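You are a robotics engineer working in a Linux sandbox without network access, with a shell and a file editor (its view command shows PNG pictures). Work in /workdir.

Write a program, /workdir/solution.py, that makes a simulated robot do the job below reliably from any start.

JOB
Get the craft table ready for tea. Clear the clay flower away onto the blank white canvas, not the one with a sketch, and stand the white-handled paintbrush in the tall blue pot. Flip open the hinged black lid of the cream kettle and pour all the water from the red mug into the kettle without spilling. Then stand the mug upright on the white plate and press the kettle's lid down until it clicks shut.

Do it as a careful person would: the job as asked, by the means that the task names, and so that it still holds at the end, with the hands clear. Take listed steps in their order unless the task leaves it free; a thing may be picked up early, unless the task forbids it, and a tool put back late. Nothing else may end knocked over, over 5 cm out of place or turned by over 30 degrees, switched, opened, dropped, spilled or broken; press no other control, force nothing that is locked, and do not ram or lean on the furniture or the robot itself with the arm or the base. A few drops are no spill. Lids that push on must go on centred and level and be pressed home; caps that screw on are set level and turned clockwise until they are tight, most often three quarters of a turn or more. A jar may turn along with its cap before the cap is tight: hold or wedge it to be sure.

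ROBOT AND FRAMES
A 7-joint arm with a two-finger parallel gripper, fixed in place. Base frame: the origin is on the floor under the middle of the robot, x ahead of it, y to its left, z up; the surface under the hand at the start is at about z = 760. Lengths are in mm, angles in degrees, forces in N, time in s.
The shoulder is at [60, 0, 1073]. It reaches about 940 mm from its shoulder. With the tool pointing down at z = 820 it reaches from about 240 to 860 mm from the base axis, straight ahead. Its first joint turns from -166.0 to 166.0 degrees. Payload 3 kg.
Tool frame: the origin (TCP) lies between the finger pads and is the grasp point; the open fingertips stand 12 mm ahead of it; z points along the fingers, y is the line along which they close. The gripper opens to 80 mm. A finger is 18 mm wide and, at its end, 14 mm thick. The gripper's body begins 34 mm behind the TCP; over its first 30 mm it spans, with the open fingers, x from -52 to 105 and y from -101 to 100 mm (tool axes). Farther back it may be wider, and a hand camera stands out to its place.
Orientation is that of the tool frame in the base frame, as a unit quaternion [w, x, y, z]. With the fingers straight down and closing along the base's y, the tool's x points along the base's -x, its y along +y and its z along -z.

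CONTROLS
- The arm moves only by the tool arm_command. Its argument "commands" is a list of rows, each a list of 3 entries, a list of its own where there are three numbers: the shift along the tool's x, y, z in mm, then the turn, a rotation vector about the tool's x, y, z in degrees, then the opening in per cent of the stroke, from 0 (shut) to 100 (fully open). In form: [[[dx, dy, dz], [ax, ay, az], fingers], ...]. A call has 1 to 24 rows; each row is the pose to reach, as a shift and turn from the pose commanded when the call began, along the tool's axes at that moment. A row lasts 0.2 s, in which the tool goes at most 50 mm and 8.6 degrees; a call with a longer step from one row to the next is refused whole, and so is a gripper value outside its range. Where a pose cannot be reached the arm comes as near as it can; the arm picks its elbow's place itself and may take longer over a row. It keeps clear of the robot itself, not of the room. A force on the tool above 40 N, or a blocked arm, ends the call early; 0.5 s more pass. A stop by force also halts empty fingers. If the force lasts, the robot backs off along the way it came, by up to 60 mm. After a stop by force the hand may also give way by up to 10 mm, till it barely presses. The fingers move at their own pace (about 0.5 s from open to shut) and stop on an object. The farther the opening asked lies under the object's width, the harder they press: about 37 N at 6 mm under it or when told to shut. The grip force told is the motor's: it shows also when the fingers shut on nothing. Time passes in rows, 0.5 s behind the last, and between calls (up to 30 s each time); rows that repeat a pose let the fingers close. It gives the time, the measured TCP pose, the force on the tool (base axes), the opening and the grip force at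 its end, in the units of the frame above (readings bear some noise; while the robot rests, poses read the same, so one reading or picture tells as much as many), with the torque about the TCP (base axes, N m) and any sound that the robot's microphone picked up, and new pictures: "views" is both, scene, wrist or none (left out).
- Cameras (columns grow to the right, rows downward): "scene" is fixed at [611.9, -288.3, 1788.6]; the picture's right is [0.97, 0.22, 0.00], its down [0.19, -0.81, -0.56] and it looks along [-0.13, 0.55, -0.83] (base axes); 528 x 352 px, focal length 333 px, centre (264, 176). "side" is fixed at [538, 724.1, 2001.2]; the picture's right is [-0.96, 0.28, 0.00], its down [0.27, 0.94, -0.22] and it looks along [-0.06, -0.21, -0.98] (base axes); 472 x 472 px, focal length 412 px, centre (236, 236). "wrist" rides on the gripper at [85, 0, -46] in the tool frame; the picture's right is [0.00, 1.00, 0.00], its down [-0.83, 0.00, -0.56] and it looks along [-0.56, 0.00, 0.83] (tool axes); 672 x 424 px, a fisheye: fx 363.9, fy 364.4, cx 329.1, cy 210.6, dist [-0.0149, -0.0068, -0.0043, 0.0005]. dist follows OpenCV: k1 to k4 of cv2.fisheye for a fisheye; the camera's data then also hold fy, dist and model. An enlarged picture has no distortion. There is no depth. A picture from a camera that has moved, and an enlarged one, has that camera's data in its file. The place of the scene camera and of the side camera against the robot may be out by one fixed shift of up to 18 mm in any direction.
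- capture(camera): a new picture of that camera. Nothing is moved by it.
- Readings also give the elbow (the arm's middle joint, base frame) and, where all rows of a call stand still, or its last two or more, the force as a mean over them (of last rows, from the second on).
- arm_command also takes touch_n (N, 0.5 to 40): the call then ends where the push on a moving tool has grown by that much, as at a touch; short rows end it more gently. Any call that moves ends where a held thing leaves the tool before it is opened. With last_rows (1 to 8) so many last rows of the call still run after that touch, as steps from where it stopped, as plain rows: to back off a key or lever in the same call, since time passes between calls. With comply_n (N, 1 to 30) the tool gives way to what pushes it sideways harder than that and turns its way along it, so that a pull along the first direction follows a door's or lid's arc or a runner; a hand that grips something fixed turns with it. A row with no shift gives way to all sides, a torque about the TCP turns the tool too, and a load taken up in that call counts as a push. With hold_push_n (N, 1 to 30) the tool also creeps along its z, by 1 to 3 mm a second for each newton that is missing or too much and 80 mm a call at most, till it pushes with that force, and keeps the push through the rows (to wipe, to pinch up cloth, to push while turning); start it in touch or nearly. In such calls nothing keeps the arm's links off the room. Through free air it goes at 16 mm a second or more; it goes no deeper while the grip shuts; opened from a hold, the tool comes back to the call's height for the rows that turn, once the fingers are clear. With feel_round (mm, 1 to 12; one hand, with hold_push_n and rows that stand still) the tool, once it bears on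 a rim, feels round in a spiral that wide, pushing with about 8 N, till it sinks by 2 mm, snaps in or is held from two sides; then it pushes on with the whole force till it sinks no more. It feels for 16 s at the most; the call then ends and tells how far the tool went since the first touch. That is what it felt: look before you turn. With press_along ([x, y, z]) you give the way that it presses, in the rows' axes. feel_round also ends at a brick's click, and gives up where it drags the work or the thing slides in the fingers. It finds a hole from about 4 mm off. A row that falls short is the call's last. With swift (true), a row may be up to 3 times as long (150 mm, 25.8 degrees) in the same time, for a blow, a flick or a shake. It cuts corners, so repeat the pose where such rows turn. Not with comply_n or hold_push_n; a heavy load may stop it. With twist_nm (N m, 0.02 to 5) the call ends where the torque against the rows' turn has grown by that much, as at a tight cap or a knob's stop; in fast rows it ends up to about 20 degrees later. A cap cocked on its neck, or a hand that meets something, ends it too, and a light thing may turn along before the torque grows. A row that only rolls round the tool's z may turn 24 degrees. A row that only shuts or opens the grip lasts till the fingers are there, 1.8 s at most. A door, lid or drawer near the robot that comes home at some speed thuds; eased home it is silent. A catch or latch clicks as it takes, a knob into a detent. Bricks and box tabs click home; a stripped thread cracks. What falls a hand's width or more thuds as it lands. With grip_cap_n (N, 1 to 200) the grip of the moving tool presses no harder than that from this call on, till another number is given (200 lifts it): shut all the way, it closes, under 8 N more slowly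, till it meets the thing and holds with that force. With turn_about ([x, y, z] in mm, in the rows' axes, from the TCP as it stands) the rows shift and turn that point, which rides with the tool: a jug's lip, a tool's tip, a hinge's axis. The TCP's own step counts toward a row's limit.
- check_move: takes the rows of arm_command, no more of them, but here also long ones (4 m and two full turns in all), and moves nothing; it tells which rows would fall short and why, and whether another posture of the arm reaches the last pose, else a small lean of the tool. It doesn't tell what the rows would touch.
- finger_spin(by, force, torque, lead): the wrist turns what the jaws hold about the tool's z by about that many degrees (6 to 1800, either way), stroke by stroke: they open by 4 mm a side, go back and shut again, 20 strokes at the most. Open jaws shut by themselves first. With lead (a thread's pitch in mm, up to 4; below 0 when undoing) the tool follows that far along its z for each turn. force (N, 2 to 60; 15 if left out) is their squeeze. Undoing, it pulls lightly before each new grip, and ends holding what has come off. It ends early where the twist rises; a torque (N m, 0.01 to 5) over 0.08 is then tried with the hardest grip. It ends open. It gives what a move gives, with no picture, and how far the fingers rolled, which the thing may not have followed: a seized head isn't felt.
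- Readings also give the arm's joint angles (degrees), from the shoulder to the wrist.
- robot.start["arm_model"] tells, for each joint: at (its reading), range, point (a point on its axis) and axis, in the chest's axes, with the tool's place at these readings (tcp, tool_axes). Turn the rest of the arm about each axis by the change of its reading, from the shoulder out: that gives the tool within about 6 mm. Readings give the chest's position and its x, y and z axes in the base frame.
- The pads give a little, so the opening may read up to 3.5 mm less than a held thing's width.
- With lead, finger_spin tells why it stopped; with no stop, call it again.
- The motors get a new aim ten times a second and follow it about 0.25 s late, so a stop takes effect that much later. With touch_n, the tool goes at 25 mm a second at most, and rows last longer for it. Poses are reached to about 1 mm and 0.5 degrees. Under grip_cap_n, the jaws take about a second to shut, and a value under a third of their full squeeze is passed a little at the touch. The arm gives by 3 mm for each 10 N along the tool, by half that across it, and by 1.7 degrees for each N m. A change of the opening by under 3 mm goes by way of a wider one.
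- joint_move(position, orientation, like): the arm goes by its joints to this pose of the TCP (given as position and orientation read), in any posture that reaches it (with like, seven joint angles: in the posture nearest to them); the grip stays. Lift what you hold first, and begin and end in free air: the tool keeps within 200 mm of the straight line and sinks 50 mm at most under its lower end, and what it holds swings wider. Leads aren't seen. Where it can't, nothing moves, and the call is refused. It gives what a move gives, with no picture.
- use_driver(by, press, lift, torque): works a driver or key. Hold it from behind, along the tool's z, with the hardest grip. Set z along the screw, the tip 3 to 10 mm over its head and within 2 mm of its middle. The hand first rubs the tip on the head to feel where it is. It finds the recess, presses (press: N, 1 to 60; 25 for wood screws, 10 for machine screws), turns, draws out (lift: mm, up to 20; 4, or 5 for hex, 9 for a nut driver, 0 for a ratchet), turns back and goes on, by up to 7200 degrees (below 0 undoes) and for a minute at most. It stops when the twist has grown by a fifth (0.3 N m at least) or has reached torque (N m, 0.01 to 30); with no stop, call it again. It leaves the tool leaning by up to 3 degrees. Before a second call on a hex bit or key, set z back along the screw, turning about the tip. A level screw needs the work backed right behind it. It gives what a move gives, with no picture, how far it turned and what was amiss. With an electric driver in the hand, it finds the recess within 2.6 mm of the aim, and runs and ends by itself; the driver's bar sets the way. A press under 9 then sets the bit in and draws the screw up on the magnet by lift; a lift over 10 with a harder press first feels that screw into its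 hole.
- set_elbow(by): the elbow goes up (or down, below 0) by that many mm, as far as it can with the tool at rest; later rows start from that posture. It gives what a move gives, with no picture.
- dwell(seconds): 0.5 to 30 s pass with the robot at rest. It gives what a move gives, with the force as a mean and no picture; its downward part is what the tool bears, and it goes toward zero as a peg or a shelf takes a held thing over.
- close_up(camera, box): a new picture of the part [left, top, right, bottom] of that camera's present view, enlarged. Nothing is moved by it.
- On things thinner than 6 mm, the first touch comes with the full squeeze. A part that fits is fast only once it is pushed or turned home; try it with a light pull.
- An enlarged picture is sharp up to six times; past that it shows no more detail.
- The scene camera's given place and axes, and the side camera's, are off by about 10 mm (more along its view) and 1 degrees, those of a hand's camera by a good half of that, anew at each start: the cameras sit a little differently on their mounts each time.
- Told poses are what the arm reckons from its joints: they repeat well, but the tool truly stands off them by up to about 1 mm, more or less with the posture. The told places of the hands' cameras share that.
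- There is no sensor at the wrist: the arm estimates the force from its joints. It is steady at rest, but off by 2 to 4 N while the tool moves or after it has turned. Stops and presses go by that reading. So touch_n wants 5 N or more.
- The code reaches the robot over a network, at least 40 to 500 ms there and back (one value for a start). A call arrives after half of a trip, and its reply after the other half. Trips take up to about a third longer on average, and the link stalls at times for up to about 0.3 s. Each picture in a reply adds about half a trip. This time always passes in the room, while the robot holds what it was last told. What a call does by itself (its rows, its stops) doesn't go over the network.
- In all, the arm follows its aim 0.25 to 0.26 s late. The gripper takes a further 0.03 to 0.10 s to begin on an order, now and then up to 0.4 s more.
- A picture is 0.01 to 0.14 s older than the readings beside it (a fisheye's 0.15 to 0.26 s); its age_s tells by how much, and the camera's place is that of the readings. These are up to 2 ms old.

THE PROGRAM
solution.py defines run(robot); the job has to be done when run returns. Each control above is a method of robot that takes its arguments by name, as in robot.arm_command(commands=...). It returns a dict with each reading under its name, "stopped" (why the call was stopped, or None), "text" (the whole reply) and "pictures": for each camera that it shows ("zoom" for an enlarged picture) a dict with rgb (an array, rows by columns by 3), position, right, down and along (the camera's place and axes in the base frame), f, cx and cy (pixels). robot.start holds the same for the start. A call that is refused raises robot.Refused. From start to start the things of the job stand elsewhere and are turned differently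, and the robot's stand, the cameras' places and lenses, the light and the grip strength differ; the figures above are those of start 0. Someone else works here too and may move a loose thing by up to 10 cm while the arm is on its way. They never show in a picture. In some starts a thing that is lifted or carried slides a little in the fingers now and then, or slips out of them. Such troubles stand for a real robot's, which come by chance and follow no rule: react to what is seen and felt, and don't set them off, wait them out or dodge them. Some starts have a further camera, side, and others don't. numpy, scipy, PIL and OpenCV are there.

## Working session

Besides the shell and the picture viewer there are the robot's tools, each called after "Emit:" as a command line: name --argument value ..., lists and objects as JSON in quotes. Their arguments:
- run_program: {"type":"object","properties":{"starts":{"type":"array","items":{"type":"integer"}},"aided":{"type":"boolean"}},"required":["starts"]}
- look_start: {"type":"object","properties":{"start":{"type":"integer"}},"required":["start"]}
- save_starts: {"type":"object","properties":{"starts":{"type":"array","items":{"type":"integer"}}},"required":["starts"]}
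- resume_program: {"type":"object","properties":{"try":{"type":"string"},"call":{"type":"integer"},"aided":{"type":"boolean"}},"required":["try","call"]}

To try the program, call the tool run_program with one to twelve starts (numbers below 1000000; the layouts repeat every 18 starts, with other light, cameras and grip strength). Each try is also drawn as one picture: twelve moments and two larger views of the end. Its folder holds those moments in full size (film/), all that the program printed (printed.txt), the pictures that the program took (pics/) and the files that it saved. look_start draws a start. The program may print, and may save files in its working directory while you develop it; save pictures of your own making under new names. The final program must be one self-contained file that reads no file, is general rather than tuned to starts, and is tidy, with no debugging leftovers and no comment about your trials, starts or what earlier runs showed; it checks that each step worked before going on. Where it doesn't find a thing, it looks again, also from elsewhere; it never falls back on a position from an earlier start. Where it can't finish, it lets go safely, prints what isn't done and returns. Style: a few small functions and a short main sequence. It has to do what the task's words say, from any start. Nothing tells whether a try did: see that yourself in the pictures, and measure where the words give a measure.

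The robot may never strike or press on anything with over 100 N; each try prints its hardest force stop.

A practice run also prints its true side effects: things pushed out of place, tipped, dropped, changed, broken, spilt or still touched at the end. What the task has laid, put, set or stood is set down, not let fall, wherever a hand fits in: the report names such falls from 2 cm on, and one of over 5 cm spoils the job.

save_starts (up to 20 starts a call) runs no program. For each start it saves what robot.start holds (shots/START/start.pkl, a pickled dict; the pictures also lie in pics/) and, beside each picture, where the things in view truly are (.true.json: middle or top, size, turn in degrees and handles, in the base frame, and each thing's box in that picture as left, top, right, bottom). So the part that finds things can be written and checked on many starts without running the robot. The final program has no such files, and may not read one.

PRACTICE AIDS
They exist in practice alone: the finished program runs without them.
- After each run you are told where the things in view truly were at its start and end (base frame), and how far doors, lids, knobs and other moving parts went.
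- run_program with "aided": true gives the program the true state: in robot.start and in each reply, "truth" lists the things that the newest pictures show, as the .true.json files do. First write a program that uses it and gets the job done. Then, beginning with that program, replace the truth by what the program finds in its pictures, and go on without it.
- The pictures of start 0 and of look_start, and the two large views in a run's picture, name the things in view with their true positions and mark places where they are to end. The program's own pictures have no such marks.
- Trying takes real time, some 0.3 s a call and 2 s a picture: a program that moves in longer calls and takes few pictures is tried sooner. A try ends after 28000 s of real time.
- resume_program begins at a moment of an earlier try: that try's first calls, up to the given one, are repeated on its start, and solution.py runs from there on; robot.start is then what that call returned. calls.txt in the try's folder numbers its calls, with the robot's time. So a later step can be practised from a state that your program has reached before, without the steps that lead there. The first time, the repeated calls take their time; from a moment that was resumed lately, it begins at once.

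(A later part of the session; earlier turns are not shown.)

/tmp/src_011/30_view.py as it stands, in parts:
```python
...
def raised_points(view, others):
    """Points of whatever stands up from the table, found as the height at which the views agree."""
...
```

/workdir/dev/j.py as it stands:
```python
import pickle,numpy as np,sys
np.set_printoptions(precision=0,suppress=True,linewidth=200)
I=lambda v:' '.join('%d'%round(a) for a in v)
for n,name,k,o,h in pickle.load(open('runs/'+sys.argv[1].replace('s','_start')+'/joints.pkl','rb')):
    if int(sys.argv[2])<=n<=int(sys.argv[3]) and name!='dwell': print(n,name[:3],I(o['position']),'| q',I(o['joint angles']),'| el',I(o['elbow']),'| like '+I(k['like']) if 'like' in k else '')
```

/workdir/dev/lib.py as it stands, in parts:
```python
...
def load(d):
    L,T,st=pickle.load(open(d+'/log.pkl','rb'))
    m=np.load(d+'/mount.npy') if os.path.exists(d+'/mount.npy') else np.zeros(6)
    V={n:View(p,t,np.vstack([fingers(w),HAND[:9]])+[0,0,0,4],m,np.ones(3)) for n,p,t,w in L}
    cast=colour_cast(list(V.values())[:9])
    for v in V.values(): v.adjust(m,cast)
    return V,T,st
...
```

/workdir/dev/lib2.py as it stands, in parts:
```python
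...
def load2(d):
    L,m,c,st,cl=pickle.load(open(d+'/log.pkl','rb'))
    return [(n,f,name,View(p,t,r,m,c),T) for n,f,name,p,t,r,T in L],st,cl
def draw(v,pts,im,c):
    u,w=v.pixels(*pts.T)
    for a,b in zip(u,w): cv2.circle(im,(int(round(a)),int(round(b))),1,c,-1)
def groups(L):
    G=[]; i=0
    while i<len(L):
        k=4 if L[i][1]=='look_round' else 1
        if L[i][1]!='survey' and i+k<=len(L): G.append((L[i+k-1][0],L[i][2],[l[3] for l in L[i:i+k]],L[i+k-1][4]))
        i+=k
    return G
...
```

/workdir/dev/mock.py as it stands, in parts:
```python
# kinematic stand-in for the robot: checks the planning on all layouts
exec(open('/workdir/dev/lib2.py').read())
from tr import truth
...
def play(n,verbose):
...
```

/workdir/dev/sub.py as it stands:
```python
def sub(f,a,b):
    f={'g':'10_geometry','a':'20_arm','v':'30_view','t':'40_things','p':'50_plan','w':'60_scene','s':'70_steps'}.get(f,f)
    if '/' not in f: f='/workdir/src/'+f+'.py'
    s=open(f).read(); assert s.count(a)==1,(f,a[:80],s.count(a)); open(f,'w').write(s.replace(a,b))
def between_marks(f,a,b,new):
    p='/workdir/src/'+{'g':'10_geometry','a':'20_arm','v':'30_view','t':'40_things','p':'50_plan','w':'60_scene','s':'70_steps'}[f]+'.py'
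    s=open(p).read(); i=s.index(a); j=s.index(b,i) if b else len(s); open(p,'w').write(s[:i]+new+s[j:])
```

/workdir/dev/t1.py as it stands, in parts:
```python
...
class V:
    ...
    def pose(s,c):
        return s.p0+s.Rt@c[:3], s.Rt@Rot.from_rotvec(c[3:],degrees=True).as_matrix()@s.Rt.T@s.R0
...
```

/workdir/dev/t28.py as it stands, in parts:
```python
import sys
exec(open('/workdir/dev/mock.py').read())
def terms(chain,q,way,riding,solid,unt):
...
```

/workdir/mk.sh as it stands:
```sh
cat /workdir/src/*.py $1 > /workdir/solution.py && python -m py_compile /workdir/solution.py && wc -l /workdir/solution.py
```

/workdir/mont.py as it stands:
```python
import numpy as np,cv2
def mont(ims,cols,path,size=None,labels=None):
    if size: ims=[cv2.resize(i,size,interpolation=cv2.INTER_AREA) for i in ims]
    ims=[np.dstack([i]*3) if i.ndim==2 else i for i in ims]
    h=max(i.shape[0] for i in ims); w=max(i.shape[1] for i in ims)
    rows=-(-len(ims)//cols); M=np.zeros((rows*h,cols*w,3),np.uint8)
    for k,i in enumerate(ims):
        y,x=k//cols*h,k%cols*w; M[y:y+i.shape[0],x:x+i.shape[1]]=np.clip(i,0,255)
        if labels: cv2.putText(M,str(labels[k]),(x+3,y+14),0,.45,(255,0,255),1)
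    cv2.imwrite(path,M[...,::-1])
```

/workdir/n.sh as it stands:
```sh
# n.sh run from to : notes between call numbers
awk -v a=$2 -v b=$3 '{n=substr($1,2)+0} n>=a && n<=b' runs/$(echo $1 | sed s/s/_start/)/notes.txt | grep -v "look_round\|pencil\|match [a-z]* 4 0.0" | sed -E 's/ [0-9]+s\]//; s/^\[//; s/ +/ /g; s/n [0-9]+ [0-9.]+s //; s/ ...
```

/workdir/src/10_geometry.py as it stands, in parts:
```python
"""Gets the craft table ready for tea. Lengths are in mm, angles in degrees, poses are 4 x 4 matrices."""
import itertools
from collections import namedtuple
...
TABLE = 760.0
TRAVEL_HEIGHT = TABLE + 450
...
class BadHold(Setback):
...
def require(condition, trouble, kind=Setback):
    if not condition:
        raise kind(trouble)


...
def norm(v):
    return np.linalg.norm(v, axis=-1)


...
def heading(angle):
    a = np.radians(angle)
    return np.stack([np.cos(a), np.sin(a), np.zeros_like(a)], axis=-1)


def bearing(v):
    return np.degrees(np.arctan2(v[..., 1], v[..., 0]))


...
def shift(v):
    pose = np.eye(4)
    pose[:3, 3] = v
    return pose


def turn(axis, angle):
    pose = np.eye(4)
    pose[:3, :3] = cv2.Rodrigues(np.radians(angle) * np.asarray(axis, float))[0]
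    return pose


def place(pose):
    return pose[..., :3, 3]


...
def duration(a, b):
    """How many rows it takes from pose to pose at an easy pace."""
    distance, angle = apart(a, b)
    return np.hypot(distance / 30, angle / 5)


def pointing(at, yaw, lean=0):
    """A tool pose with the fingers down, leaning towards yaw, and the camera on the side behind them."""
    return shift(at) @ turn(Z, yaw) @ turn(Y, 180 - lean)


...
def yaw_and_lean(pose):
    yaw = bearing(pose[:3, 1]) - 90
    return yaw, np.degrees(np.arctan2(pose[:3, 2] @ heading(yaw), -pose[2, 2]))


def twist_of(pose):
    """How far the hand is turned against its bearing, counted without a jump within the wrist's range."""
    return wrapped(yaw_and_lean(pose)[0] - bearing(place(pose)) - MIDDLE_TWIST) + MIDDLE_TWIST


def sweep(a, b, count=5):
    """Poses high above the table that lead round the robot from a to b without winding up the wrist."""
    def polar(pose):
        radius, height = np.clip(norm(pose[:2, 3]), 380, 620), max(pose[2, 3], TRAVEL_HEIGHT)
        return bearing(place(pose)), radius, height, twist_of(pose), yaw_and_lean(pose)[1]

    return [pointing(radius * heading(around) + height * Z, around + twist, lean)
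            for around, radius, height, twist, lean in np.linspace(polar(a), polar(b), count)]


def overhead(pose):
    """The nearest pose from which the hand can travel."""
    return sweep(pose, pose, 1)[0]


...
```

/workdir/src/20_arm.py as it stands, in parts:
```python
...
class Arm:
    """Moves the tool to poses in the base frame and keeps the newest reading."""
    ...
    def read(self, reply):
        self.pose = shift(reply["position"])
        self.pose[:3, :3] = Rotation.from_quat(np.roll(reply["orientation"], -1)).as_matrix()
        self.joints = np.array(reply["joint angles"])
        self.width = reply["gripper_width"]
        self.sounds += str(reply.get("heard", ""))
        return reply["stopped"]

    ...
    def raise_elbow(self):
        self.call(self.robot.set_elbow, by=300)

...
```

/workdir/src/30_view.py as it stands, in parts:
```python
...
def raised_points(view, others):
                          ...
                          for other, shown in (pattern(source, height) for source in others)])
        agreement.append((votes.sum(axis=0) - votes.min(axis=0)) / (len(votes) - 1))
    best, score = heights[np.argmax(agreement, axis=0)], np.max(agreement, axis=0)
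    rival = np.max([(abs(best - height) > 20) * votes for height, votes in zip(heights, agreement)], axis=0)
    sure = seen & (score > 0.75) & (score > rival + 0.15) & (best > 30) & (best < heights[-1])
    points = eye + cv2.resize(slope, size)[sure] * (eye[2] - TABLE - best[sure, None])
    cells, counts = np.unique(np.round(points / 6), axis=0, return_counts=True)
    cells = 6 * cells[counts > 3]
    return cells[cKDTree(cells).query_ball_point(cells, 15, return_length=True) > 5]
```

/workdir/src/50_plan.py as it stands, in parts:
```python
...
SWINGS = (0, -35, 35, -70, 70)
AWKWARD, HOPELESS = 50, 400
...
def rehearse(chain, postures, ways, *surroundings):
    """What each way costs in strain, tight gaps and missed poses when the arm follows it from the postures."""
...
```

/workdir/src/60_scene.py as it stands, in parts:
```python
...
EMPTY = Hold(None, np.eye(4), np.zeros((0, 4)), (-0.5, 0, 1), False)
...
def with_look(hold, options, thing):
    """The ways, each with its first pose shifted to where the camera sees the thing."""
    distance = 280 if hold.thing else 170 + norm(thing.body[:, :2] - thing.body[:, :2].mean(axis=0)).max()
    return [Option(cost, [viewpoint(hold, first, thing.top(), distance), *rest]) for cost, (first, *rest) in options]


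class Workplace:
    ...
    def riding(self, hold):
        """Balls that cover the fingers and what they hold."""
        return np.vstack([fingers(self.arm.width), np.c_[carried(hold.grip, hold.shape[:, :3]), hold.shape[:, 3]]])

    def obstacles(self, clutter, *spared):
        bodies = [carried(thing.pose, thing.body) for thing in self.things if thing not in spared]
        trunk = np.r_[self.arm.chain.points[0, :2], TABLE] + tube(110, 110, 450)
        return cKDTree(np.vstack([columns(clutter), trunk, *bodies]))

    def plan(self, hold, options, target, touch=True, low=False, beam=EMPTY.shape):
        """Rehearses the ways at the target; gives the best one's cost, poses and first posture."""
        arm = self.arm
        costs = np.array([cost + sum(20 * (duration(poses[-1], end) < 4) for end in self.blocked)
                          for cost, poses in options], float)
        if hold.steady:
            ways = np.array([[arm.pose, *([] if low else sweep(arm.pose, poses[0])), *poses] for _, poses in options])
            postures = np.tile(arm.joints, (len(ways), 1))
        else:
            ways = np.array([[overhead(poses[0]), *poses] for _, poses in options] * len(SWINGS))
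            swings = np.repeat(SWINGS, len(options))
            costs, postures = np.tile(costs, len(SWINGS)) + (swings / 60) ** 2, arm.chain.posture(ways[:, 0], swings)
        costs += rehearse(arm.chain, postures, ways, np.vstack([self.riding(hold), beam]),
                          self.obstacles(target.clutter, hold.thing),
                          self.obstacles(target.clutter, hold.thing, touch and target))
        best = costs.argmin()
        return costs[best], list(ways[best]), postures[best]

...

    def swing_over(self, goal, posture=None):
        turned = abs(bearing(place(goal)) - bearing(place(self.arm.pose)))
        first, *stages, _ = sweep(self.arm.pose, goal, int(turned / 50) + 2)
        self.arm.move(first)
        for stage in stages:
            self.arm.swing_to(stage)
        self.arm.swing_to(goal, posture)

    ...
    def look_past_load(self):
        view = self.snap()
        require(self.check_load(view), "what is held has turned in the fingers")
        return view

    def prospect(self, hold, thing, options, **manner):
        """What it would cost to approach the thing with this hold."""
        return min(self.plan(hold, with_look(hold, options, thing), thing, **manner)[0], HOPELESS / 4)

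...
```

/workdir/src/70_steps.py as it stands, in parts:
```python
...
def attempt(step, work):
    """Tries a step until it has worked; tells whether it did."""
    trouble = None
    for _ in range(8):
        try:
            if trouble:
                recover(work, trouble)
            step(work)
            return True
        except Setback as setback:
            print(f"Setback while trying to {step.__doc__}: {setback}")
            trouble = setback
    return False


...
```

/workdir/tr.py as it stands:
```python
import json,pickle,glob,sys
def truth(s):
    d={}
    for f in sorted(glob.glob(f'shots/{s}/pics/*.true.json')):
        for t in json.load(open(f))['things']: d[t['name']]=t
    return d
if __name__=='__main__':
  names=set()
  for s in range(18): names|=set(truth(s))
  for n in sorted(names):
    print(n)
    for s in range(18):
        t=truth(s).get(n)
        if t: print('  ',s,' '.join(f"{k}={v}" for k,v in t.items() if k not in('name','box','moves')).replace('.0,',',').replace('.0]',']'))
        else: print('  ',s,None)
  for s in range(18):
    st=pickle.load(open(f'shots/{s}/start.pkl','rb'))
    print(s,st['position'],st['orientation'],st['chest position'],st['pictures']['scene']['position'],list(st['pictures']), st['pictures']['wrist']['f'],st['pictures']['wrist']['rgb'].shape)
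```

```bash
cd /workdir && nproc; cat > dev/fuzz.py <<'E'
import sys; A=sys.argv[:]; sys.argv=['x']
exec(open('/workdir/dev/mock.py').read())
import io,contextlib,traceback
tp0=true_pose; run0=run
def trial(seed):
    rng=np.random.default_rng(seed); G=globals(); n=seed%18; wild=rng.choice(['mug','brush','flower','kettle','plate','pot','canvas']); info=[wild]
    def tp(T,name):
        p=tp0(T,name); p=shift(np.r_[rng.normal(0,3,2),0])@p@turn(Z,rng.normal(0,3))
        if name==wild:
            p=shift(rng.uniform(0,{'mug':60,'brush':60,'flower':30,'kettle':30,'pot':15}.get(name,60))*heading(rng.uniform(0,360)))@p
            if name in('mug','brush','flower'): p=p@turn(Z,rng.uniform(-40,40))
        return p
    def run(R):
        a={'m':0,'b':0}; slippy=rng.random()<.5
        def mug(v,t):
            if a.get('mt') is not t: a['mt']=t; a['m']=0
            if slippy and rng.random()<.35: a['m']-=rng.uniform(5,14); info.append('m%.0f'%a['m'])
            return turn(Y,a['m'])@t.grip
        def brush(v,t):
            if a.get('bt') is not t: a['bt']=t; a['b']=0
            if slippy and rng.random()<.3: a['b']+=rng.uniform(5,15); info.append('b%.0f'%a['b'])
            pv=np.array([-70,0,3.5]); return t.grip@shift(pv)@turn(-Y,a['b'])@shift(-pv)
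        G.update(mug_in_hand=mug,brush_in_hand=brush); run0(R)
    G.update(true_pose=tp,run=run); buf=io.StringIO()
    with contextlib.redirect_stdout(buf):
        try: play(n,25)
        except Exception: print('CRASH',traceback.format_exc()[-400:])
    L=[l.replace('Setback while trying to','S') for l in buf.getvalue().splitlines() if 'turned in the fingers' not in l]
    print(seed,*info,':',' // '.join(L),flush=True)
for s in range(int(A[1]),int(A[2])): trial(s)
E
export OMP_NUM_THREADS=1 OPENBLAS_NUM_THREADS=1; head -5 dev/lib.py; (nohup python dev/fuzz.py 0 54 > /tmp/f1.txt 2>&1 &) ; (nohup python dev/fuzz.py 54 108 > /tmp/f2.txt 2>&1 &); sleep 45; cat /tmp/f1.txt /tmp/f2.txt
```

```text
2
import glob,pickle,sys,time,os
sys.path.insert(0,'/workdir')
from mont import mont
for f in sorted(glob.glob('/workdir/src/*.py')): exec(compile(open(f).read(),f,'exec'))
np.set_printoptions(precision=2,suppress=True,linewidth=200)
0 pot : 0 
54 flower : 0 
```

Emit:
run_program --starts '[64,78]' --aided true

```text
start 64: the program ran to its end; ended at 707 s after 435 calls; force stops 0; side effects: none; picture: runs/022_start64/film.png
truly, at the start (base frame, mm): clay flower middle [699.0, 231.0, 789.0], turned -180.0 degrees; blank canvas middle [704.0, -94.0, 768.0], turned 7.0 degrees; flat paintbrush middle [569.0, 147.0, 772.0], turned 142.0 degrees; brush pot top [966.0, -21.0, 764.0], turned -172.0 degrees; kettle lid middle [317.0, 185.0, 959.0], turned to -0.0 degrees (shut 0.0, open 82.0); mug middle [462.0, -25.0, 807.0], turned 33.0 degrees; kettle middle [295.0, 203.0, 858.0], turned 141.0 degrees; side plate middle [305.0, 569.0, 770.0], turned 171.0 degrees
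truly, at the end (base frame, mm): clay flower middle [682.0, -96.0, 794.0], turned 151.0 degrees; blank canvas middle [704.0, -94.0, 768.0], turned 7.0 degrees; flat paintbrush middle [987.0, -21.0, 845.0], turned 0.0 degrees; brush pot top [966.0, -21.0, 764.0], turned -172.0 degrees; kettle lid middle [317.0, 186.0, 959.0], turned to -0.0 degrees (shut 0.0, open 82.0); mug middle [323.0, 564.0, 814.0], turned -32.0 degrees; kettle middle [296.0, 205.0, 858.0], turned 140.0 degrees; side plate middle [305.0, 569.0, 770.0], turned 171.0 degrees; kettle switch middle [340.0, 294.0, 782.0], turned to 0.0 degrees (shut 0.0, open 14.0)
truly, parts that move: kettle lid turns from 0 (shut) to 82 (open) degrees: -0 at the start, -0 to 82 on the way, -0 at the end; kettle switch turns from 0 (shut) to 14 (open) degrees: -0 at the start, -0 to -0 on the way, 0 at the end; silver bottle flip lid turns from 0 (shut) to 150 (open) degrees: -0 at the start, -0 to -0 on the way, -0 at the end; ivory bottle flip lid turns from 0 (shut) to 150 (open) degrees: -0 at the start, -0 to -0 on the way, -0 at the end; stone taupe bottle flip lid turns from 0 (shut) to 150 (open) degrees: -0 at the start, -0 to -0 on the way, -0 at the end; dryer switch turns from -10 (shut) to 10 (open) degrees: -10 at the start, -10 to -10 on the way, -10 at the end; dryer heat dial turns from -50 (shut) to 50 (open) degrees: -50 at the start, -50 to -50 on the way, -50 at the end; slate grey bottle flip lid turns from 0 (shut) to 150 (open) degrees: 0 at the start, 0 to 0 on the way, 0 at the end
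Setback while trying to lay the clay flower on the blank canvas: stopped in row 5: the held thing left the tool; the commanded pose is now the measured one

start 78: the program ran to its end; ended at 669 s after 390 calls; force stops 0; side effects: none; picture: runs/022_start78/film.png
truly, at the start (base frame, mm): clay flower middle [700.0, 381.0, 789.0], turned 180.0 degrees; blank canvas middle [670.0, 34.0, 768.0], turned 73.0 degrees; flat paintbrush middle [583.0, 305.0, 772.0], turned -1.0 degrees; brush pot top [924.0, 96.0, 764.0], turned 149.0 degrees; kettle lid middle [364.0, 449.0, 959.0], turned to -0.0 degrees (shut 0.0, open 82.0); mug middle [329.0, 66.0, 807.0], turned 172.0 degrees; kettle middle [336.0, 450.0, 858.0], turned 180.0 degrees; side plate middle [316.0, 755.0, 770.0], turned 14.0 degrees
truly, at the end (base frame, mm): clay flower middle [649.0, 27.0, 794.0], turned -135.0 degrees; blank canvas middle [670.0, 34.0, 768.0], turned 73.0 degrees; flat paintbrush middle [944.0, 89.0, 845.0], turned -20.0 degrees; brush pot top [924.0, 96.0, 764.0], turned 149.0 degrees; kettle lid middle [364.0, 450.0, 959.0], turned to -0.0 degrees (shut 0.0, open 82.0); mug middle [329.0, 759.0, 814.0], turned 3.0 degrees; kettle middle [336.0, 450.0, 858.0], turned -180.0 degrees; side plate middle [316.0, 755.0, 770.0], turned 14.0 degrees; kettle switch middle [312.0, 547.0, 782.0], turned to 0.0 degrees (shut 0.0, open 14.0)
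truly, parts that move: kettle lid turns from 0 (shut) to 82 (open) degrees: -0 at the start, -0 to 82 on the way, -0 at the end; kettle switch turns from 0 (shut) to 14 (open) degrees: -0 at the start, -0 to -0 on the way, 0 at the end; silver bottle flip lid turns from 0 (shut) to 150 (open) degrees: -0 at the start, -0 to -0 on the way, -0 at the end; dryer switch turns from -10 (shut) to 10 (open) degrees: -10 at the start, -10 to -10 on the way, -10 at the end; dryer heat dial turns from -50 (shut) to 50 (open) degrees: -50 at the start, -50 to -50 on the way, -50 at the end; ivory bottle flip lid turns from 0 (shut) to 150 (open) degrees: -0 at the start, -0 to -0 on the way, -0 at the end; stone taupe bottle flip lid turns from 0 (shut) to 150 (open) degrees: -0 at the start, -0 to -0 on the way, -0 at the end; slate grey bottle flip lid turns from 0 (shut) to 150 (open) degrees: 0 at the start, 0 to 0 on the way, 0 at the end
```

```bash
cd /workdir; cat > dev/sum.py <<'E'
import sys,re,glob
for d in sys.argv[1:]:
    t=open(d+'/notes.txt').read().splitlines(); out=[]
    for l in t:
        n=l[1:].split(' ')[0]
        if m:=re.search(r'plan (\w+) (\w+).*effort ([\d.]+).*sw (\S+)',l):
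            if m[2] not in('take_mug','take_brush') and (float(m[3])>20 or (m[2]=='pour_water' and m[4]!='-')): out.append(f'{n}:{m[2]}/{m[1]} e{m[3]} sw{m[4]}')
        elif 'REFUSED' in l or 'NOTTHERE' in l or 'CRASH' in l or 'blocked' in l or 'its limit' in l or 'thud' in l: out.append(n+':'+l.split('] ',1)[1][-50:].strip())
        elif m:=re.search(r'overlap (\S+)|specks \d+ (\S+)',l): out.append('o'+m[1][1:] if m[1] else 's'+m[2][1:])
        elif m:=re.search(r'TRUTH (.*?) (\[.*?\]) (\S+) -> (\[.*?\]) (\S+) tilt (\S+)',l):
            a,b=eval(m[2]),eval(m[4]); dd=sum((x-y)**2 for x,y in zip(a,b))**.5
            if m[1] in('kettle lid','kettle switch') or (m[1]=='flat paintbrush' and a[2]>840 and b[2]>840): continue
            if dd>8 or (m[6] not in('None','0','1','2') ): out.append(f'{n}:{m[1]} moved {dd:.0f} dz{b[2]-a[2]:.0f} tilt {m[6]}')
    print(d[-11:].replace('_start','s'),' '.join(out))
E
python dev/sum.py runs/022*; cat /tmp/f1.txt /tmp/f2.txt | grep -vE ": [0-9]+ $" | cut -c1-330; cat /tmp/f?.txt | wc -l
```

```text
022s64 227:stand_brush/pot e46.5 sw0 s.94 s.89 s.04 o.86
022s78 s.96 s.94 s.12 283:ED joint_move it found no way there; nothing moved 287:ED joint_move it found no way there; nothing moved o.89
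10 pot b11 m-7 m-14 : S stand the white-handled paintbrush in the blue pot: the arm fell short // S stand the white-handled paintbrush in the blue pot: the arm fell short // 10 stan:pot c0+157 t11 l90 z1210 sw35 | stan:pot c2+42 t-11 l63 z1210 | pour:ket c4+27 t93 l-91 z1121 s-1
11 mug b13 b23 b29 m-11 m-24 m-5 : S stand the mug on the white plate: the plate is out of reach // 11 put_:pla c1+417 t122 l6 z849 sw-35
20 canvas m-13 m-20 m-30 : S stand the mug on the white plate: the plate is out of reach // 2 put_:pla c0+416 t-29 l-0 z849
30 mug : S flip the kettle's lid open: the arm fell short // S flip the kettle's lid open: the arm fell short // S flip the kettle's lid open: the arm fell short // S flip the kettle's lid open: the arm fell short // S flip the kettle's lid open: the arm fell short // S flip the kettle's lid open: the arm fell short // S flip th
82 pot : 10 pour:ket c4+58 t48 l-84 z1121 s+1
85 plate m-12 : 13 pour:ket c4+30 t-118 l-84 z1121 s+1
74
```

```bash
cd /workdir && export OMP_NUM_THREADS=1 OPENBLAS_NUM_THREADS=1; python dev/j.py 022s78 280 312; sh n.sh 022s78 279 312 | grep -E "plan (mug|kettle pour)"; sh n.sh 022s64 195 230 | grep plan; grep "^30 " /tmp/f1.txt | cut -c600-1400
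```

```text
280 arm 355 19 1130 | q 10 -34 -4 140 -3 94 -3 | el -47 -23 1381 
281 set 355 19 1130 | q 10 -34 -4 140 -3 94 -3 | el -47 -23 1381 
282 arm 380 20 1210 | q 9 -29 -4 125 -3 104 -4 | el -21 -19 1389 
284 arm 618 33 1209 | q 12 0 -9 98 0 82 -44 | el 141 4 1389 
285 set 618 33 1209 | q 12 0 -9 99 0 82 -44 | el 140 4 1390 
286 joi 620 33 1211 | q 12 0 -9 98 0 82 -45 | el 141 5 1389 | like 3 0 0 99 0 82 -45
288 arm 483 133 1210 | q 10 -30 8 131 -3 65 28 | el -26 -4 1388 
289 arm 335 179 1209 | q -2 -48 36 134 -4 88 92 | el -126 56 1335 
290 arm 308 164 993 | q 3 -45 48 163 3 60 105 | el -128 51 1335 
293 arm 378 87 890 | q -33 -29 67 168 -7 29 105 | el -2 130 1366 
296 arm 378 87 890 | q -33 -29 67 168 -7 29 105 | el -3 130 1366 
297 arm 381 78 867 | q -45 -28 79 168 -5 24 104 | el 21 153 1359 
298 arm 382 78 839 | q -58 -30 95 168 2 17 101 | el 43 181 1344 
299 arm 382 78 840 | q -57 -30 94 168 2 18 101 | el 42 181 1344 
300 arm 382 77 841 | q -57 -30 94 168 2 18 101 | el 42 181 1344 
303 arm 378 86 890 | q -36 -34 74 168 6 28 96 | el -21 155 1349 
304 arm 308 164 993 | q -1 -48 52 163 8 61 101 | el -140 67 1322 
305 set 308 164 993 | q 19 -36 31 163 -12 61 117 | el -77 -2 1370 
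306 arm 336 178 1210 | q 6 -44 31 134 -9 89 98 | el -110 25 1351 
307 arm 385 235 1210 | q 21 -42 19 141 -13 61 58 | el -91 -30 1361 
308 arm 430 299 1210 | q 43 -32 -4 140 -5 42 5 | el -6 -69 1385 
309 arm 469 365 1210 | q 66 -15 -28 120 20 56 -60 | el 91 -25 1397 
310 arm 470 366 1147 | q 66 -13 -28 127 24 48 -66 | el 96 -15 1397 
281 plan mug pick_up pref 7.5 effort 6.1 twist -79 lean 30 sw -70 [382. 78. 843.]
305 plan kettle pour_water pref 4.2 effort 2.6 twist 38 lean -84 sw - [ 337. 439. 1122.]
208 plan pot take_brush pref 0.9 effort 41.6 twist 11 lean 52 sw 35 [ 620. -21. 1210.]
208 plan pot take_brush pref 1.9 effort 41 twist 11 lean 54 sw 0 [ 620. -20. 1210.]
208 plan pot take_brush pref 1.9 effort 69 twist 11 lean 64 sw 0 [ 620. -21. 1210.]
208 plan pot take_brush pref 0.5 effort 149.8 twist 11 lean 90 sw 35 [ 620. -24. 1210.]
209 plan brush pick_up pref 74.2 effort 8.3 twist 126 lean -10 sw -70 [558. 156. 781.]
227 plan pot stand_brush pref 3.5 effort 46.5 twist 11 lean 58 sw 0 [ 620. -19. 1210.]
```

```bash
cd /workdir && export OMP_NUM_THREADS=1 OPENBLAS_NUM_THREADS=1; cat > dev/t46.py <<'E'
exec(open('/workdir/dev/lib2.py').read())
ims=[];lab=[]
for a in sys.argv[2:]:
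    L,st,cl=load2('runs/'+a.replace('s','_start'))
    n,name,vs,T=[g for g in groups(L) if g[1]==sys.argv[1]][0]
    P=raised_points(vs[0],vs[1:]); im=vs[0].rgb.copy(); top=np.full((424,672,3),255,np.uint8)
    for p in P[np.argsort(P[:,2])]:
        c=cv2.applyColorMap(np.uint8([[np.clip((p[2]-760)*.85,0,255)]]),cv2.COLORMAP_JET)[0,0][::-1].tolist(); draw(vs[0],p[None],im,c)
        cv2.circle(top,(int(336-p[1]*.8),int(424-(p[0]-650)*.8)),2,c,-1)
    ims+=[im,top]; lab+=[a,'']
mont(ims,2,'v/a.png',(672,424),lab)
E
python dev/t46.py pot 020s64 022s64; grep "^30 " /tmp/f1.txt | sed 's/S flip the kettle.s lid open//g' | cut -c1-700;  sh n.sh 022s64 44 46
```

```text
30 mug : : the arm fell short // : the arm fell short // : the arm fell short // : the arm fell short // : the arm fell short // : the arm fell short // : the arm fell short // : the arm fell short // Not done: flip the kettle's lid open; pour the water from the red mug into the kettle; stand the mug on the white plate; press the kettle's lid shut // 12 
45 mount [3.37,-2.01,-3.28,0.72,0.4,0.62]
45 stock 18s flower err(5,-3,0|0) canvas err(-75,-257,0|86.7) brush err(1.8,-1.9,0|1) pot at(971,-24,760|0) kettle err(0.6,-0.2,0|
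45 ===== w True
```

View /workdir/v/a.png

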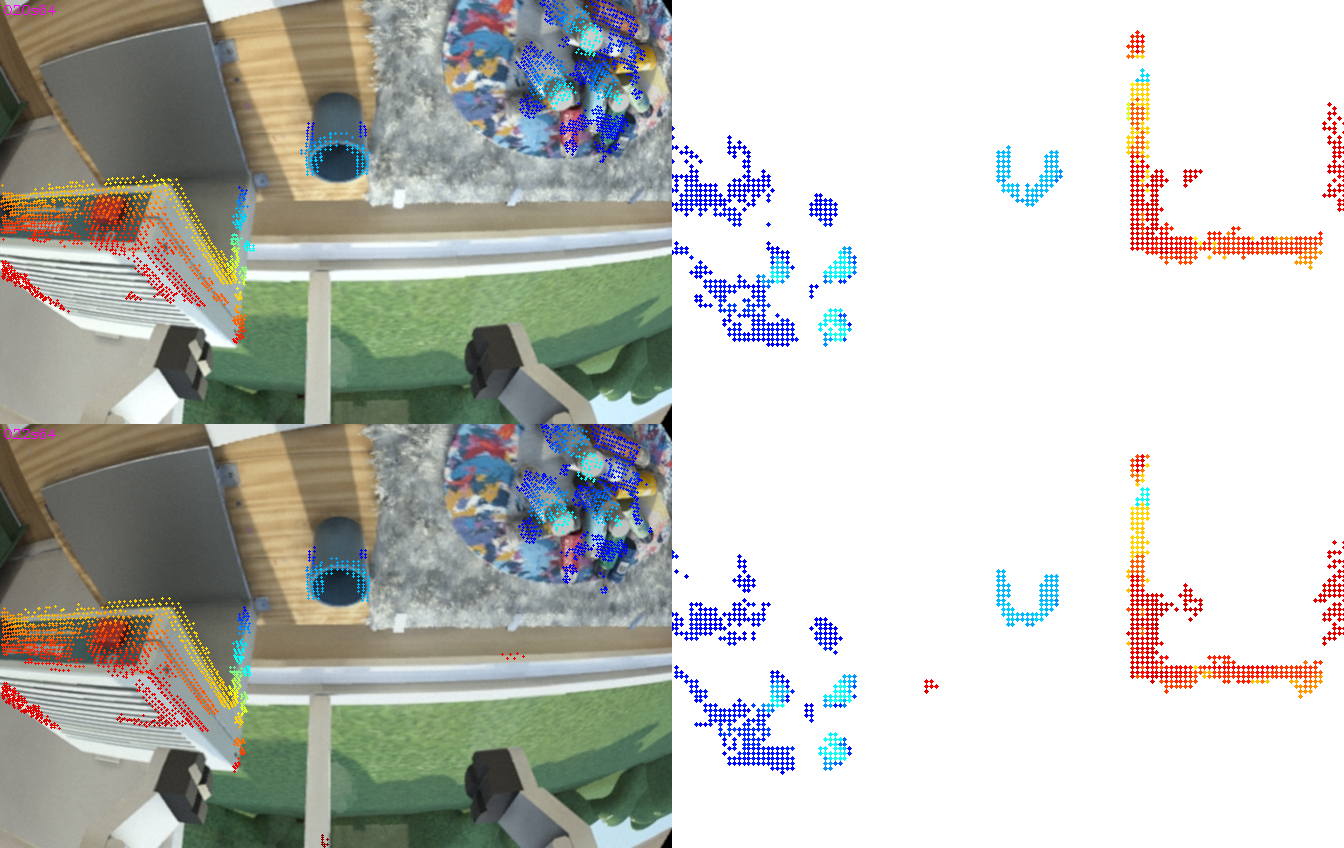

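```bash
cd /workdir && export OMP_NUM_THREADS=1 OPENBLAS_NUM_THREADS=1; cat > dev/t47.py <<'E'
exec(open('/workdir/dev/lib2.py').read())
from scipy.sparse.csgraph import connected_components
import collections
N=0;S=collections.defaultdict(list)
for f in sorted(glob.glob('runs/01[3-9]*/log.pkl')+glob.glob('runs/02*/log.pkl')):
    L,m,c,st,cl=pickle.load(open(f,'rb')); N+=1
    for k,P in cl.items():
        if len(P)<1: continue
        t=cKDTree(P); n,lab=connected_components(t.sparse_distance_matrix(t,25)>0,directed=False); nb=t.query_ball_point(P,25,return_length=True)
        for i in range(n):
            Q=P[lab==i]
            if len(Q)<60 and Q[:,2].max()>760+125: S[k].append('%s:%d/%d z%d'%(f[14:16],len(Q),nb[lab==i].max(),Q[:,2].max()-760))
print(N)
for k in S: print(k,*S[k])
E
python dev/t47.py; cat /tmp/f1.txt /tmp/f2.txt | grep -vE ": [0-9]+ $" | grep -vE "^(10|11|20|30|82|85) " | cut -c1-330; cat /tmp/f?.txt | wc -l
```

```text
38
flower 46:7/7 z140 38:6/6 z140 46:29/22 z140 39:13/13 z128 43:22/22 z170 44:5/5 z146 44:7/7 z146 51:5/5 z140 53:21/15 z152 53:2/2 z170 53:1/1 z128 56:27/26 z146 64:36/24 z200 64:5/5 z146 71:17/17 z146 71:37/29 z260 64:29/28 z200 64:2/2 z152 64:7/7 z146 80:42/26 z128 80:24/11 z146 88:7/7 z140 64:7/7 z140
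pot 46:4/4 z272 46:10/10 z158 46:5/5 z272 46:40/38 z266 46:14/14 z170 47:51/31 z272 47:46/40 z236 47:44/38 z350 47:9/9 z350 47:29/24 z350 38:2/2 z272 38:26/26 z146 38:20/20 z140 38:16/16 z350 46:2/2 z266 46:12/12 z176 46:1/1 z332 37:12/12 z182 37:7/7 z278 37:35/30 z164 37:10/10 z176 39:7/7 z146 39:39/34 z164 39:4/4 z176 40:14/14 z320 41:11/11 z134 41:28/28 z236 42:9/9 z182 42:14/14 z194 42:18/18 z362 43:26/22 z272 43:14/14 z284 43:8/8 z236 43:7/7 z152 43:6/6 z266 43:48/32 z134 43:52/40 z272 43:18/18 z350 44:3/3 z140 44:7/7 z236 44:43/35 z356 48:11/11 z170 48:4/4 z266 48:16/16 z194 48:8/8 z230 48:12/12 z338 49:26/23 z272 49:1/1 z128 49:23/23 z200 51:11/11 z224 51:8/8 z170 51:4/4 z236 51:16/16 z236 51:59/30 z272 51:45/32 z362 51:59/39 z362 51:13/13 z338 52:6/6 z152 52:6/6 z158 52:6/6 z350 52:52/36 z362 53:4/4 z188 53:5/5 z236 53:2/2 z194 53:21/19 z134 53:32/28 z230 53:1/1 z272 53:28/28 z332 53:20/20 z332 54:12/12 z140 54:2/2 z332 54:55/32 z332 63:13/12 z158 63:22/22 z140 63:8/8 z266 63:2/2 z320 55:14/14 z134 55:10/10 z182 56:4/4 z266 56:26/24 z140 56:6/6 z332 56:20/20 z350 56:26/26 z314 58:57/32 z356 58:54/41 z350 59:2/2 z200 59:12/12 z278 59:51/46 z230 61:41/41 z146 61:27/27 z350 64:6/6 z272 64:9/9 z164 64:30/28 z200 65:38/30 z374 65:32/32 z344 65:14/14 z326 66:13/13 z170 66:58/37 z266 66:5/5 z308 67:2/2 z170 67:50/28 z278 67:5/5 z236 67:20/20 z194 67:9/9 z314 68:1/1 z266 68:21/21 z278 68:17/17 z152 68:7/7 z182 69:15/15 z218 69:3/3 z188 69:3/3 z236 69:1/1 z236 69:27/26 z236 69:30/28 z356 71:14/14 z158 71:2/2 z272 71:39/25 z128 71:17/17 z236 71:2/2 z266 71:34/32 z338 71:9/9 z338 55:8/8 z134 55:9/9 z182 55:16/16 z350 75:46/36 z164 75:28/28 z230 78:1/1 z146 78:28/27 z146 78:23/23 z194 80:13/13 z272 80:21/19 z170 80:9/9 z236 80:31/31 z164 80:51/41 z236 80:35/33 z338 80:40/40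 z332 88:19/19 z152 88:6/6 z272 88:17/16 z284 88:1/1 z254 88:35/27 z356 64:50/26 z236 64:4/4 z284 64:6/6 z158 64:28/24 z206 78:50/33 z152 78:20/20 z194
kettle 46:22/21 z206 46:22/21 z272 46:6/6 z290 46:8/8 z254 46:2/2 z254 46:16/14 z194 46:8/8 z212 46:10/10 z188 46:1/1 z254 46:2/2 z254 46:7/7 z290 46:24/22 z200 47:52/22 z206 47:3/3 z134 38:7/7 z200 38:8/8 z236 38:21/20 z224 38:6/6 z206 46:26/26 z200 46:25/24 z266 46:6/6 z278 46:8/8 z248 46:11/11 z188 46:23/20 z284 46:30/19 z200 37:6/6 z224 37:5/5 z296 39:10/10 z212 40:9/9 z206 40:16/16 z296 40:6/6 z200 40:6/6 z212 41:3/3 z218 41:29/26 z296 41:13/13 z224 42:11/11 z296 42:6/6 z212 42:12/12 z206 43:8/8 z212 44:10/10 z188 44:3/3 z272 44:8/8 z206 48:14/14 z296 48:6/6 z224 48:1/1 z218 49:6/6 z212 49:3/3 z200 49:6/6 z296 49:6/6 z200 51:3/3 z182 51:6/6 z200 52:5/5 z206 52:1/1 z212 52:5/5 z296 52:2/2 z200 52:26/24 z200 52:1/1 z182 53:19/17 z236 53:12/12 z296 53:12/12 z296 53:5/5 z194 53:13/13 z194 54:5/5 z278 54:6/6 z140 54:6/6 z290 63:9/9 z176 63:14/11 z194 63:4/3 z236 55:12/12 z296 55:1/1 z206 56:6/6 z200 56:16/16 z290 58:3/3 z206 58:6/6 z284 58:9/9 z170 59:23/21 z194 59:37/28 z290 61:6/6 z254 61:3/3 z194 61:4/4 z230 61:1/1 z206 61:6/6 z218 61:1/1 z188 64:13/13 z206 64:12/12 z200 64:13/13 z248 64:30/22 z278 64:38/26 z206 65:14/14 z146 65:11/11 z296 65:6/6 z158 65:4/4 z296 66:7/7 z218 66:13/13 z296 66:8/8 z224 67:15/15 z290 67:6/6 z188 68:4/4 z200 68:6/6 z296 69:7/7 z188 69:10/10 z284 69:6/6 z188 71:11/11 z224 71:5/5 z284 71:7/7 z290 71:20/17 z194 71:6/6 z194 55:9/9 z218 55:1/1 z206 75:5/5 z296 75:4/4 z206 78:11/11 z296 80:8/8 z266 80:6/6 z152 88:15/15 z200 88:4/4 z188 64:25/21 z206 64:4/4 z284 64:6/6 z248 64:12/12 z194 64:7/7 z188 64:16/16 z296 64:51/22 z248 78:12/12 z296 78:6/6 z248
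mug 46:10/10 z182 47:38/24 z176 47:28/15 z224 47:7/7 z224 47:12/10 z272 47:10/10 z152 38:5/5 z200 38:16/16 z272 46:10/10 z176 46:1/1 z188 46:2/2 z200 37:26/23 z164 37:24/24 z230 37:2/2 z266 39:7/7 z152 39:15/15 z266 39:9/9 z146 39:7/7 z188 39:16/16 z266 39:5/5 z230 39:2/2 z200 40:22/21 z128 40:17/17 z224 40:1/1 z188 41:8/8 z224 41:2/2 z134 41:2/2 z194 41:2/2 z176 41:4/4 z152 41:9/9 z152 42:1/1 z254 42:13/13 z182 42:11/11 z170 42:32/25 z266 42:12/10 z194 42:1/1 z170 42:8/8 z218 43:7/7 z194 43:3/3 z194 44:16/16 z140 44:7/7 z188 44:10/10 z128 44:10/10 z146 44:6/6 z188 44:15/15 z182 44:19/19 z212 48:9/9 z152 48:8/8 z254 48:16/13 z194 48:2/2 z200 48:2/2 z170 48:1/1 z176 49:6/6 z146 49:8/8 z164 49:5/5 z164 49:1/1 z296 49:2/2 z194 49:2/2 z194 51:6/6 z128 51:25/22 z152 51:3/3 z194 51:3/3 z194 51:1/1 z194 52:4/3 z194 52:1/1 z188 53:2/2 z194 53:2/2 z194 53:2/2 z200 54:5/5 z224 54:3/3 z140 54:1/1 z170 63:3/3 z206 63:1/1 z194 63:1/1 z188 63:7/7 z194 55:6/6 z182 55:6/6 z284 55:3/3 z212 55:1/1 z182 56:2/2 z188 56:2/2 z194 56:2/2 z260 58:16/16 z128 58:1/1 z278 58:2/2 z170 59:5/5 z152 59:13/13 z260 59:2/2 z194 59:12/12 z146 61:10/10 z194 61:9/9 z194 61:6/6 z128 64:4/4 z194 64:2/2 z194 65:12/12 z146 65:33/25 z182 65:22/15 z230 65:1/1 z218 65:7/7 z224 65:5/5 z284 65:4/4 z272 65:24/24 z164 65:17/17 z194 66:2/2 z128 66:8/8 z260 66:8/8 z260 66:10/9 z194 66:3/3 z194 66:1/1 z176 67:8/8 z158 67:6/6 z248 67:1/1 z194 67:2/2 z188 68:7/7 z194 68:10/10 z176 68:13/13 z176 69:11/11 z260 69:15/15 z128 69:22/14 z194 71:3/3 z266 71:3/3 z146 71:2/2 z194 71:2/2 z200 55:8/8 z182 55:10/10 z164 55:8/8 z146 55:6/6 z284 55:7/7 z200 55:6/6 z146 55:3/3 z128 75:12/12 z248 75:6/6 z134 75:7/7 z212 75:7/7 z164 75:4/4 z254 75:44/23 z254 75:2/2 z176 75:1/1 z176 75:2/2 z128 75:3/3 z188 75:1/1 z200 78:8/8 z146 78:15/15 z146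 78:2/2 z212 78:10/10 z146 78:3/3 z284 78:25/24 z182 78:3/3 z164 78:11/11 z218 78:10/10 z194 80:2/2 z164 80:12/12 z152 88:7/6 z200 88:5/5 z140 64:13/13 z206 78:16/12 z212 78:8/8 z164 78:4/4 z152 78:15/15 z182 78:8/8 z170 78:50/32 z272 78:1/1 z206 78:6/5 z194
plate 46:4/4 z140 46:6/6 z224 46:7/7 z230 46:6/6 z224 47:17/17 z158 47:1/1 z296 47:1/1 z200 38:7/7 z194 38:7/7 z128 38:7/7 z128 38:4/4 z278 46:4/4 z248 46:10/10 z164 46:5/5 z140 37:33/20 z128 40:28/23 z224 40:1/1 z134 41:38/19 z152 41:3/3 z242 42:34/21 z158 42:5/5 z176 43:6/6 z134 44:6/6 z152 49:20/15 z182 49:4/4 z134 49:6/6 z146 51:31/24 z146 51:5/5 z164 51:8/8 z296 53:5/5 z200 54:8/8 z224 54:14/14 z146 63:7/7 z278 63:7/7 z218 55:9/9 z248 55:4/4 z236 55:2/2 z296 56:6/6 z266 56:6/6 z278 58:7/7 z212 58:3/3 z170 58:6/6 z134 59:37/18 z146 59:3/3 z164 59:1/1 z224 65:1/1 z188 65:9/9 z188 65:1/1 z182 65:2/2 z200 66:8/8 z194 66:2/2 z272 67:8/8 z146 67:9/9 z152 67:9/9 z128 67:5/5 z140 68:12/12 z170 68:17/17 z152 68:17/12 z254 68:1/1 z266 69:8/8 z248 69:47/25 z152 69:6/6 z236 69:13/10 z284 69:22/16 z254 71:22/14 z206 71:6/6 z260 71:6/6 z248 71:22/20 z266 55:2/2 z248 55:3/3 z242 75:17/17 z212 75:6/6 z194 78:35/27 z152 80:11/11 z194 80:10/10 z284 88:9/9 z194 78:38/26 z152 78:4/4 z164
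canvas 47:3/3 z158 47:13/13 z188 47:30/23 z248 38:2/2 z200 38:12/12 z164 38:1/1 z194 46:6/6 z230 46:23/22 z158 37:11/11 z176 37:5/5 z146 37:8/8 z218 39:4/4 z230 39:6/6 z158 39:1/1 z200 39:1/1 z182 40:7/7 z152 40:7/7 z284 40:10/10 z200 41:12/12 z170 42:5/5 z248 42:4/4 z200 42:2/2 z200 42:6/6 z194 42:6/6 z176 44:7/7 z146 44:8/8 z170 44:8/8 z164 48:4/4 z188 48:7/7 z242 48:2/2 z140 48:4/4 z188 48:3/3 z242 48:16/16 z182 49:3/3 z272 49:10/10 z218 51:5/5 z188 52:4/4 z158 52:1/1 z164 52:2/2 z290 52:1/1 z158 52:2/2 z248 53:21/15 z188 53:10/10 z182 53:1/1 z242 63:8/8 z164 55:7/7 z182 55:3/3 z176 56:6/6 z206 58:2/2 z170 58:10/9 z224 59:2/2 z266 59:7/7 z164 61:9/9 z158 61:6/6 z248 61:3/3 z164 64:13/13 z170 64:8/8 z278 64:5/5 z164 65:3/3 z146 66:3/3 z176 66:5/5 z188 66:21/21 z176 67:10/10 z170 68:6/6 z140 69:5/5 z188 71:8/8 z164 71:1/1 z206 71:4/4 z170 71:14/14 z272 55:1/1 z170 55:2/2 z176 64:9/9 z164 64:8/8 z236 64:2/2 z278 78:6/6 z182 78:4/4 z284 78:16/16 z200 80:19/13 z266 80:11/11 z152 88:6/6 z194 64:10/10 z248 64:9/9 z164 64:1/1 z200 78:9/9 z140 78:2/2 z182 78:14/14 z188 78:7/7 z206
brush 47:1/1 z176 47:1/1 z182 38:3/3 z158 37:8/8 z170 48:8/8 z164 63:10/10 z128 67:1/1 z158 78:4/4 z128
78
```

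```bash
cd /workdir && export OMP_NUM_THREADS=1 OPENBLAS_NUM_THREADS=1; python - <<'E'
exec(open('dev/sub.py').read())
sub('v','''    return cells[cKDTree(cells).query_ball_point(cells, 15, return_length=True) > 5]''','''    near, around = (cKDTree(cells).query_ball_point(cells, reach, return_length=True) for reach in (15, 32))
    return cells[(near > 5) & (around > (cells[:, 2] - TABLE) / 12)]''')
between_marks('w','    def plan(self','    def swing_over','''    def plan(self, hold, options, target, by_joints, touch=True, low=False, beam=EMPTY.shape):
        """Rehearses the ways at the target; gives the best one's cost, poses and first posture.

        They are reached either by the joints, in any posture, or from the present posture in a level sweep."""
        arm = self.arm
        costs = np.array([cost + sum(20 * (duration(poses[-1], end) < 4) for end in self.blocked)
                          for cost, poses in options], float)
        if by_joints:
            ways = np.array([[overhead(poses[0]), *poses] for _, poses in options] * len(SWINGS))
            swings = np.repeat(SWINGS, len(options))
            costs, postures = np.tile(costs, len(SWINGS)) + (swings / 60) ** 2, arm.chain.posture(ways[:, 0], swings)
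        else:
            ways = np.array([[arm.pose, *([] if low else sweep(arm.pose, poses[0])), *poses] for _, poses in options])
            postures = np.tile(arm.joints, (len(ways), 1))
        costs += rehearse(arm.chain, postures, ways, np.vstack([self.riding(hold), beam]),
                          self.obstacles(target.clutter, hold.thing),
                          self.obstacles(target.clutter, hold.thing, touch and target))
        best = costs.argmin()
        return costs[best], list(ways[best]), postures[best]

    def go(self, options, target, **manner):
        """Goes to the beginning of the best of the ways at the target; gives its poses."""
        arm, steady, self.way = self.arm, self.hold.steady, []
        plan = functools.partial(self.plan, self.hold, options, target, **manner)
        arm.raise_elbow()
        cost, poses, posture = plan(by_joints=not steady)
        if steady and cost > AWKWARD:
            cost, poses, posture = plan(by_joints=True)
        if cost < HOPELESS and (posture != arm.joints).any():
            self.swing_over(poses[0], posture)
            if abs(posture - arm.joints).max() > 22:
                cost, poses, posture = plan(by_joints=False)
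        require(cost < HOPELESS, f"the {target.name} is out of reach", BadHold)
        count = len(options[0].poses)
        lead, way = poses[1:-count], poses[-count:]
        if lead:
            arm.move(lead[0], pace=0.6)
            arm.move(*lead[1:], pace=0.6)
        self.way = [arm.pose, *way]
        arm.move(way[0], pace=0.6 if steady else 1)
        self.way = way
        return way

''')
sub('w','self.plan(hold, with_look(hold, options, thing), thing, **manner)[0]','self.plan(hold, with_look(hold, options, thing), thing, True, **manner)[0]')
sub('g','import itertools','import functools\nimport itertools')
E
cat > dev/t48.py <<'E'
import sys; B=sys.argv[:]; sys.argv=['x','0','0']
exec(open('/workdir/dev/fuzz.py').read())
mv=Arm.move; cnt=[0]
def move(a,*g,**k):
    q=a.joints.copy(); p=a.pose
    try: mv(a,*g,**k)
    except Blocked:
        cnt[0]+=1
        if cnt[0]<4: print([f.name for f in traceback.extract_stack()[-5:-1]],q.round(),place(p).round(),'->',a.joints.round(),place(g[-1]).round(),'tw',round(twist_of(g[-1])),round(yaw_and_lean(g[-1])[1]),file=sys.stderr)
        raise
Arm.move=move
for s in B[1:]: cnt[0]=0; trial(int(s))
E
python dev/t48.py 30 10 2>&1 | cut -c1-260
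```

```text
['examine', 'look_round', 'go', 'swing_over'] [ 40.  39.   3.  62.  21. 123.  31.] [ 434.  448. 1082.] -> [ 36.  57.  15.  15.  26. 150.  51.] [ 432.  445. 1210.] tw -29 -49
['run', 'run', 'attempt', 'recover'] [ 36.  57.  15.  15.  26. 150.  51.] [ 430.  436. 1206.] -> [ 30.  50.  28.  29.  15. 144.  50.] [ 444.  440. 1219.] tw -29 -49
['run', 'run', 'attempt', 'recover'] [ 30.  50.  28.  29.  15. 144.  50.] [ 437.  430. 1209.] -> [ 22.  45.  39.  42.   9. 138.  51.] [ 452.  434. 1222.] tw -28 -49
30 mug : S flip the kettle's lid open: the arm fell short // S flip the kettle's lid open: the arm fell short // S flip the kettle's lid open: the arm fell short // S flip the kettle's lid open: the arm fell short // S flip the kettle's lid open: the arm fell 
['run', 'attempt', 'stand_brush', 'back_out'] [  4.  91. -28.  26.  -4.   4.  36.] [981. -29. 874.] -> [-26.  99. -16.   6.  -2.  89.  22.] [922. -16. 955.] tw -11 63
['run', 'attempt', 'recover', 'back_out'] [-25.  97. -16.   7.  -2.  90.  22.] [ 690. -382.  731.] -> [-27.  99.  -9.   6.  -3. 150.  15.] [ 620.  -11. 1210.] tw -11 63
10 pot b11 m-7 m-14 : S stand the white-handled paintbrush in the blue pot: the arm fell short // S stand the white-handled paintbrush in the blue pot: the arm fell short // 10 stan:pot c0+157 t11 l90 z1210 sw35 | stan:pot c2+42 t-11 l63 z1210 | pour:ket c4+27
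```

```bash
cd /workdir && export OMP_NUM_THREADS=1 OPENBLAS_NUM_THREADS=1; cat /tmp/f1.txt /tmp/f2.txt | grep -vE ": [0-9]+ $" | grep -vE "^(10|11|20|30|82|85) " | cut -c1-250; pkill -f fuzz.py; python - <<'E'
exec(open('dev/sub.py').read())
sub('w','''        cost, poses, posture = plan(by_joints=not steady)
        if steady and cost > AWKWARD:
            cost, poses, posture = plan(by_joints=True)
        if cost < HOPELESS and (posture != arm.joints).any():
            self.swing_over(poses[0], posture)
            if abs(posture - arm.joints).max() > 22:
                cost, poses, posture = plan(by_joints=False)
        require(cost < HOPELESS, f"the {target.name} is out of reach", BadHold)
''','''        cost, poses, _ = plan(by_joints=False) if steady else (HOPELESS, None, None)
        if cost > AWKWARD:
            cost, poses, posture = plan(by_joints=True)
            require(cost < HOPELESS, f"the {target.name} is out of reach", BadHold)
            self.swing_over(poses[0], posture)
            if abs(posture - arm.joints).max() > 22:
                cost, poses, _ = plan(by_joints=False)
                require(cost < AWKWARD, "the arm did not get into a fit posture")
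''')
between_marks('g','    def polar(pose):','    return [pointing(radius','''    def polar(pose):
        around = bearing(place(pose))
        past_wrist = 200 * pose[:3, 2] @ heading(around)
        radius = np.clip(norm(pose[:2, 3]), max(380, 280 + past_wrist), min(620, 690 + past_wrist))
        return around, radius, max(pose[2, 3], TRAVEL_HEIGHT), twist_of(pose), yaw_and_lean(pose)[1]

''')
E
sh mk.sh dev/trace.py; (nohup python dev/fuzz.py 0 90 > /tmp/f1.txt 2>&1 &) ; (nohup python dev/fuzz.py 90 180 > /tmp/f2.txt 2>&1 &); sleep 100; cat /tmp/f1.txt /tmp/f2.txt
```

```text
1441 /workdir/solution.py
0 pot : 0 
1 kettle : 1 
2 pot m-6 m-19 : 2 
90 plate : 0 
91 pot : 1 
92 kettle b14 : 2 
```

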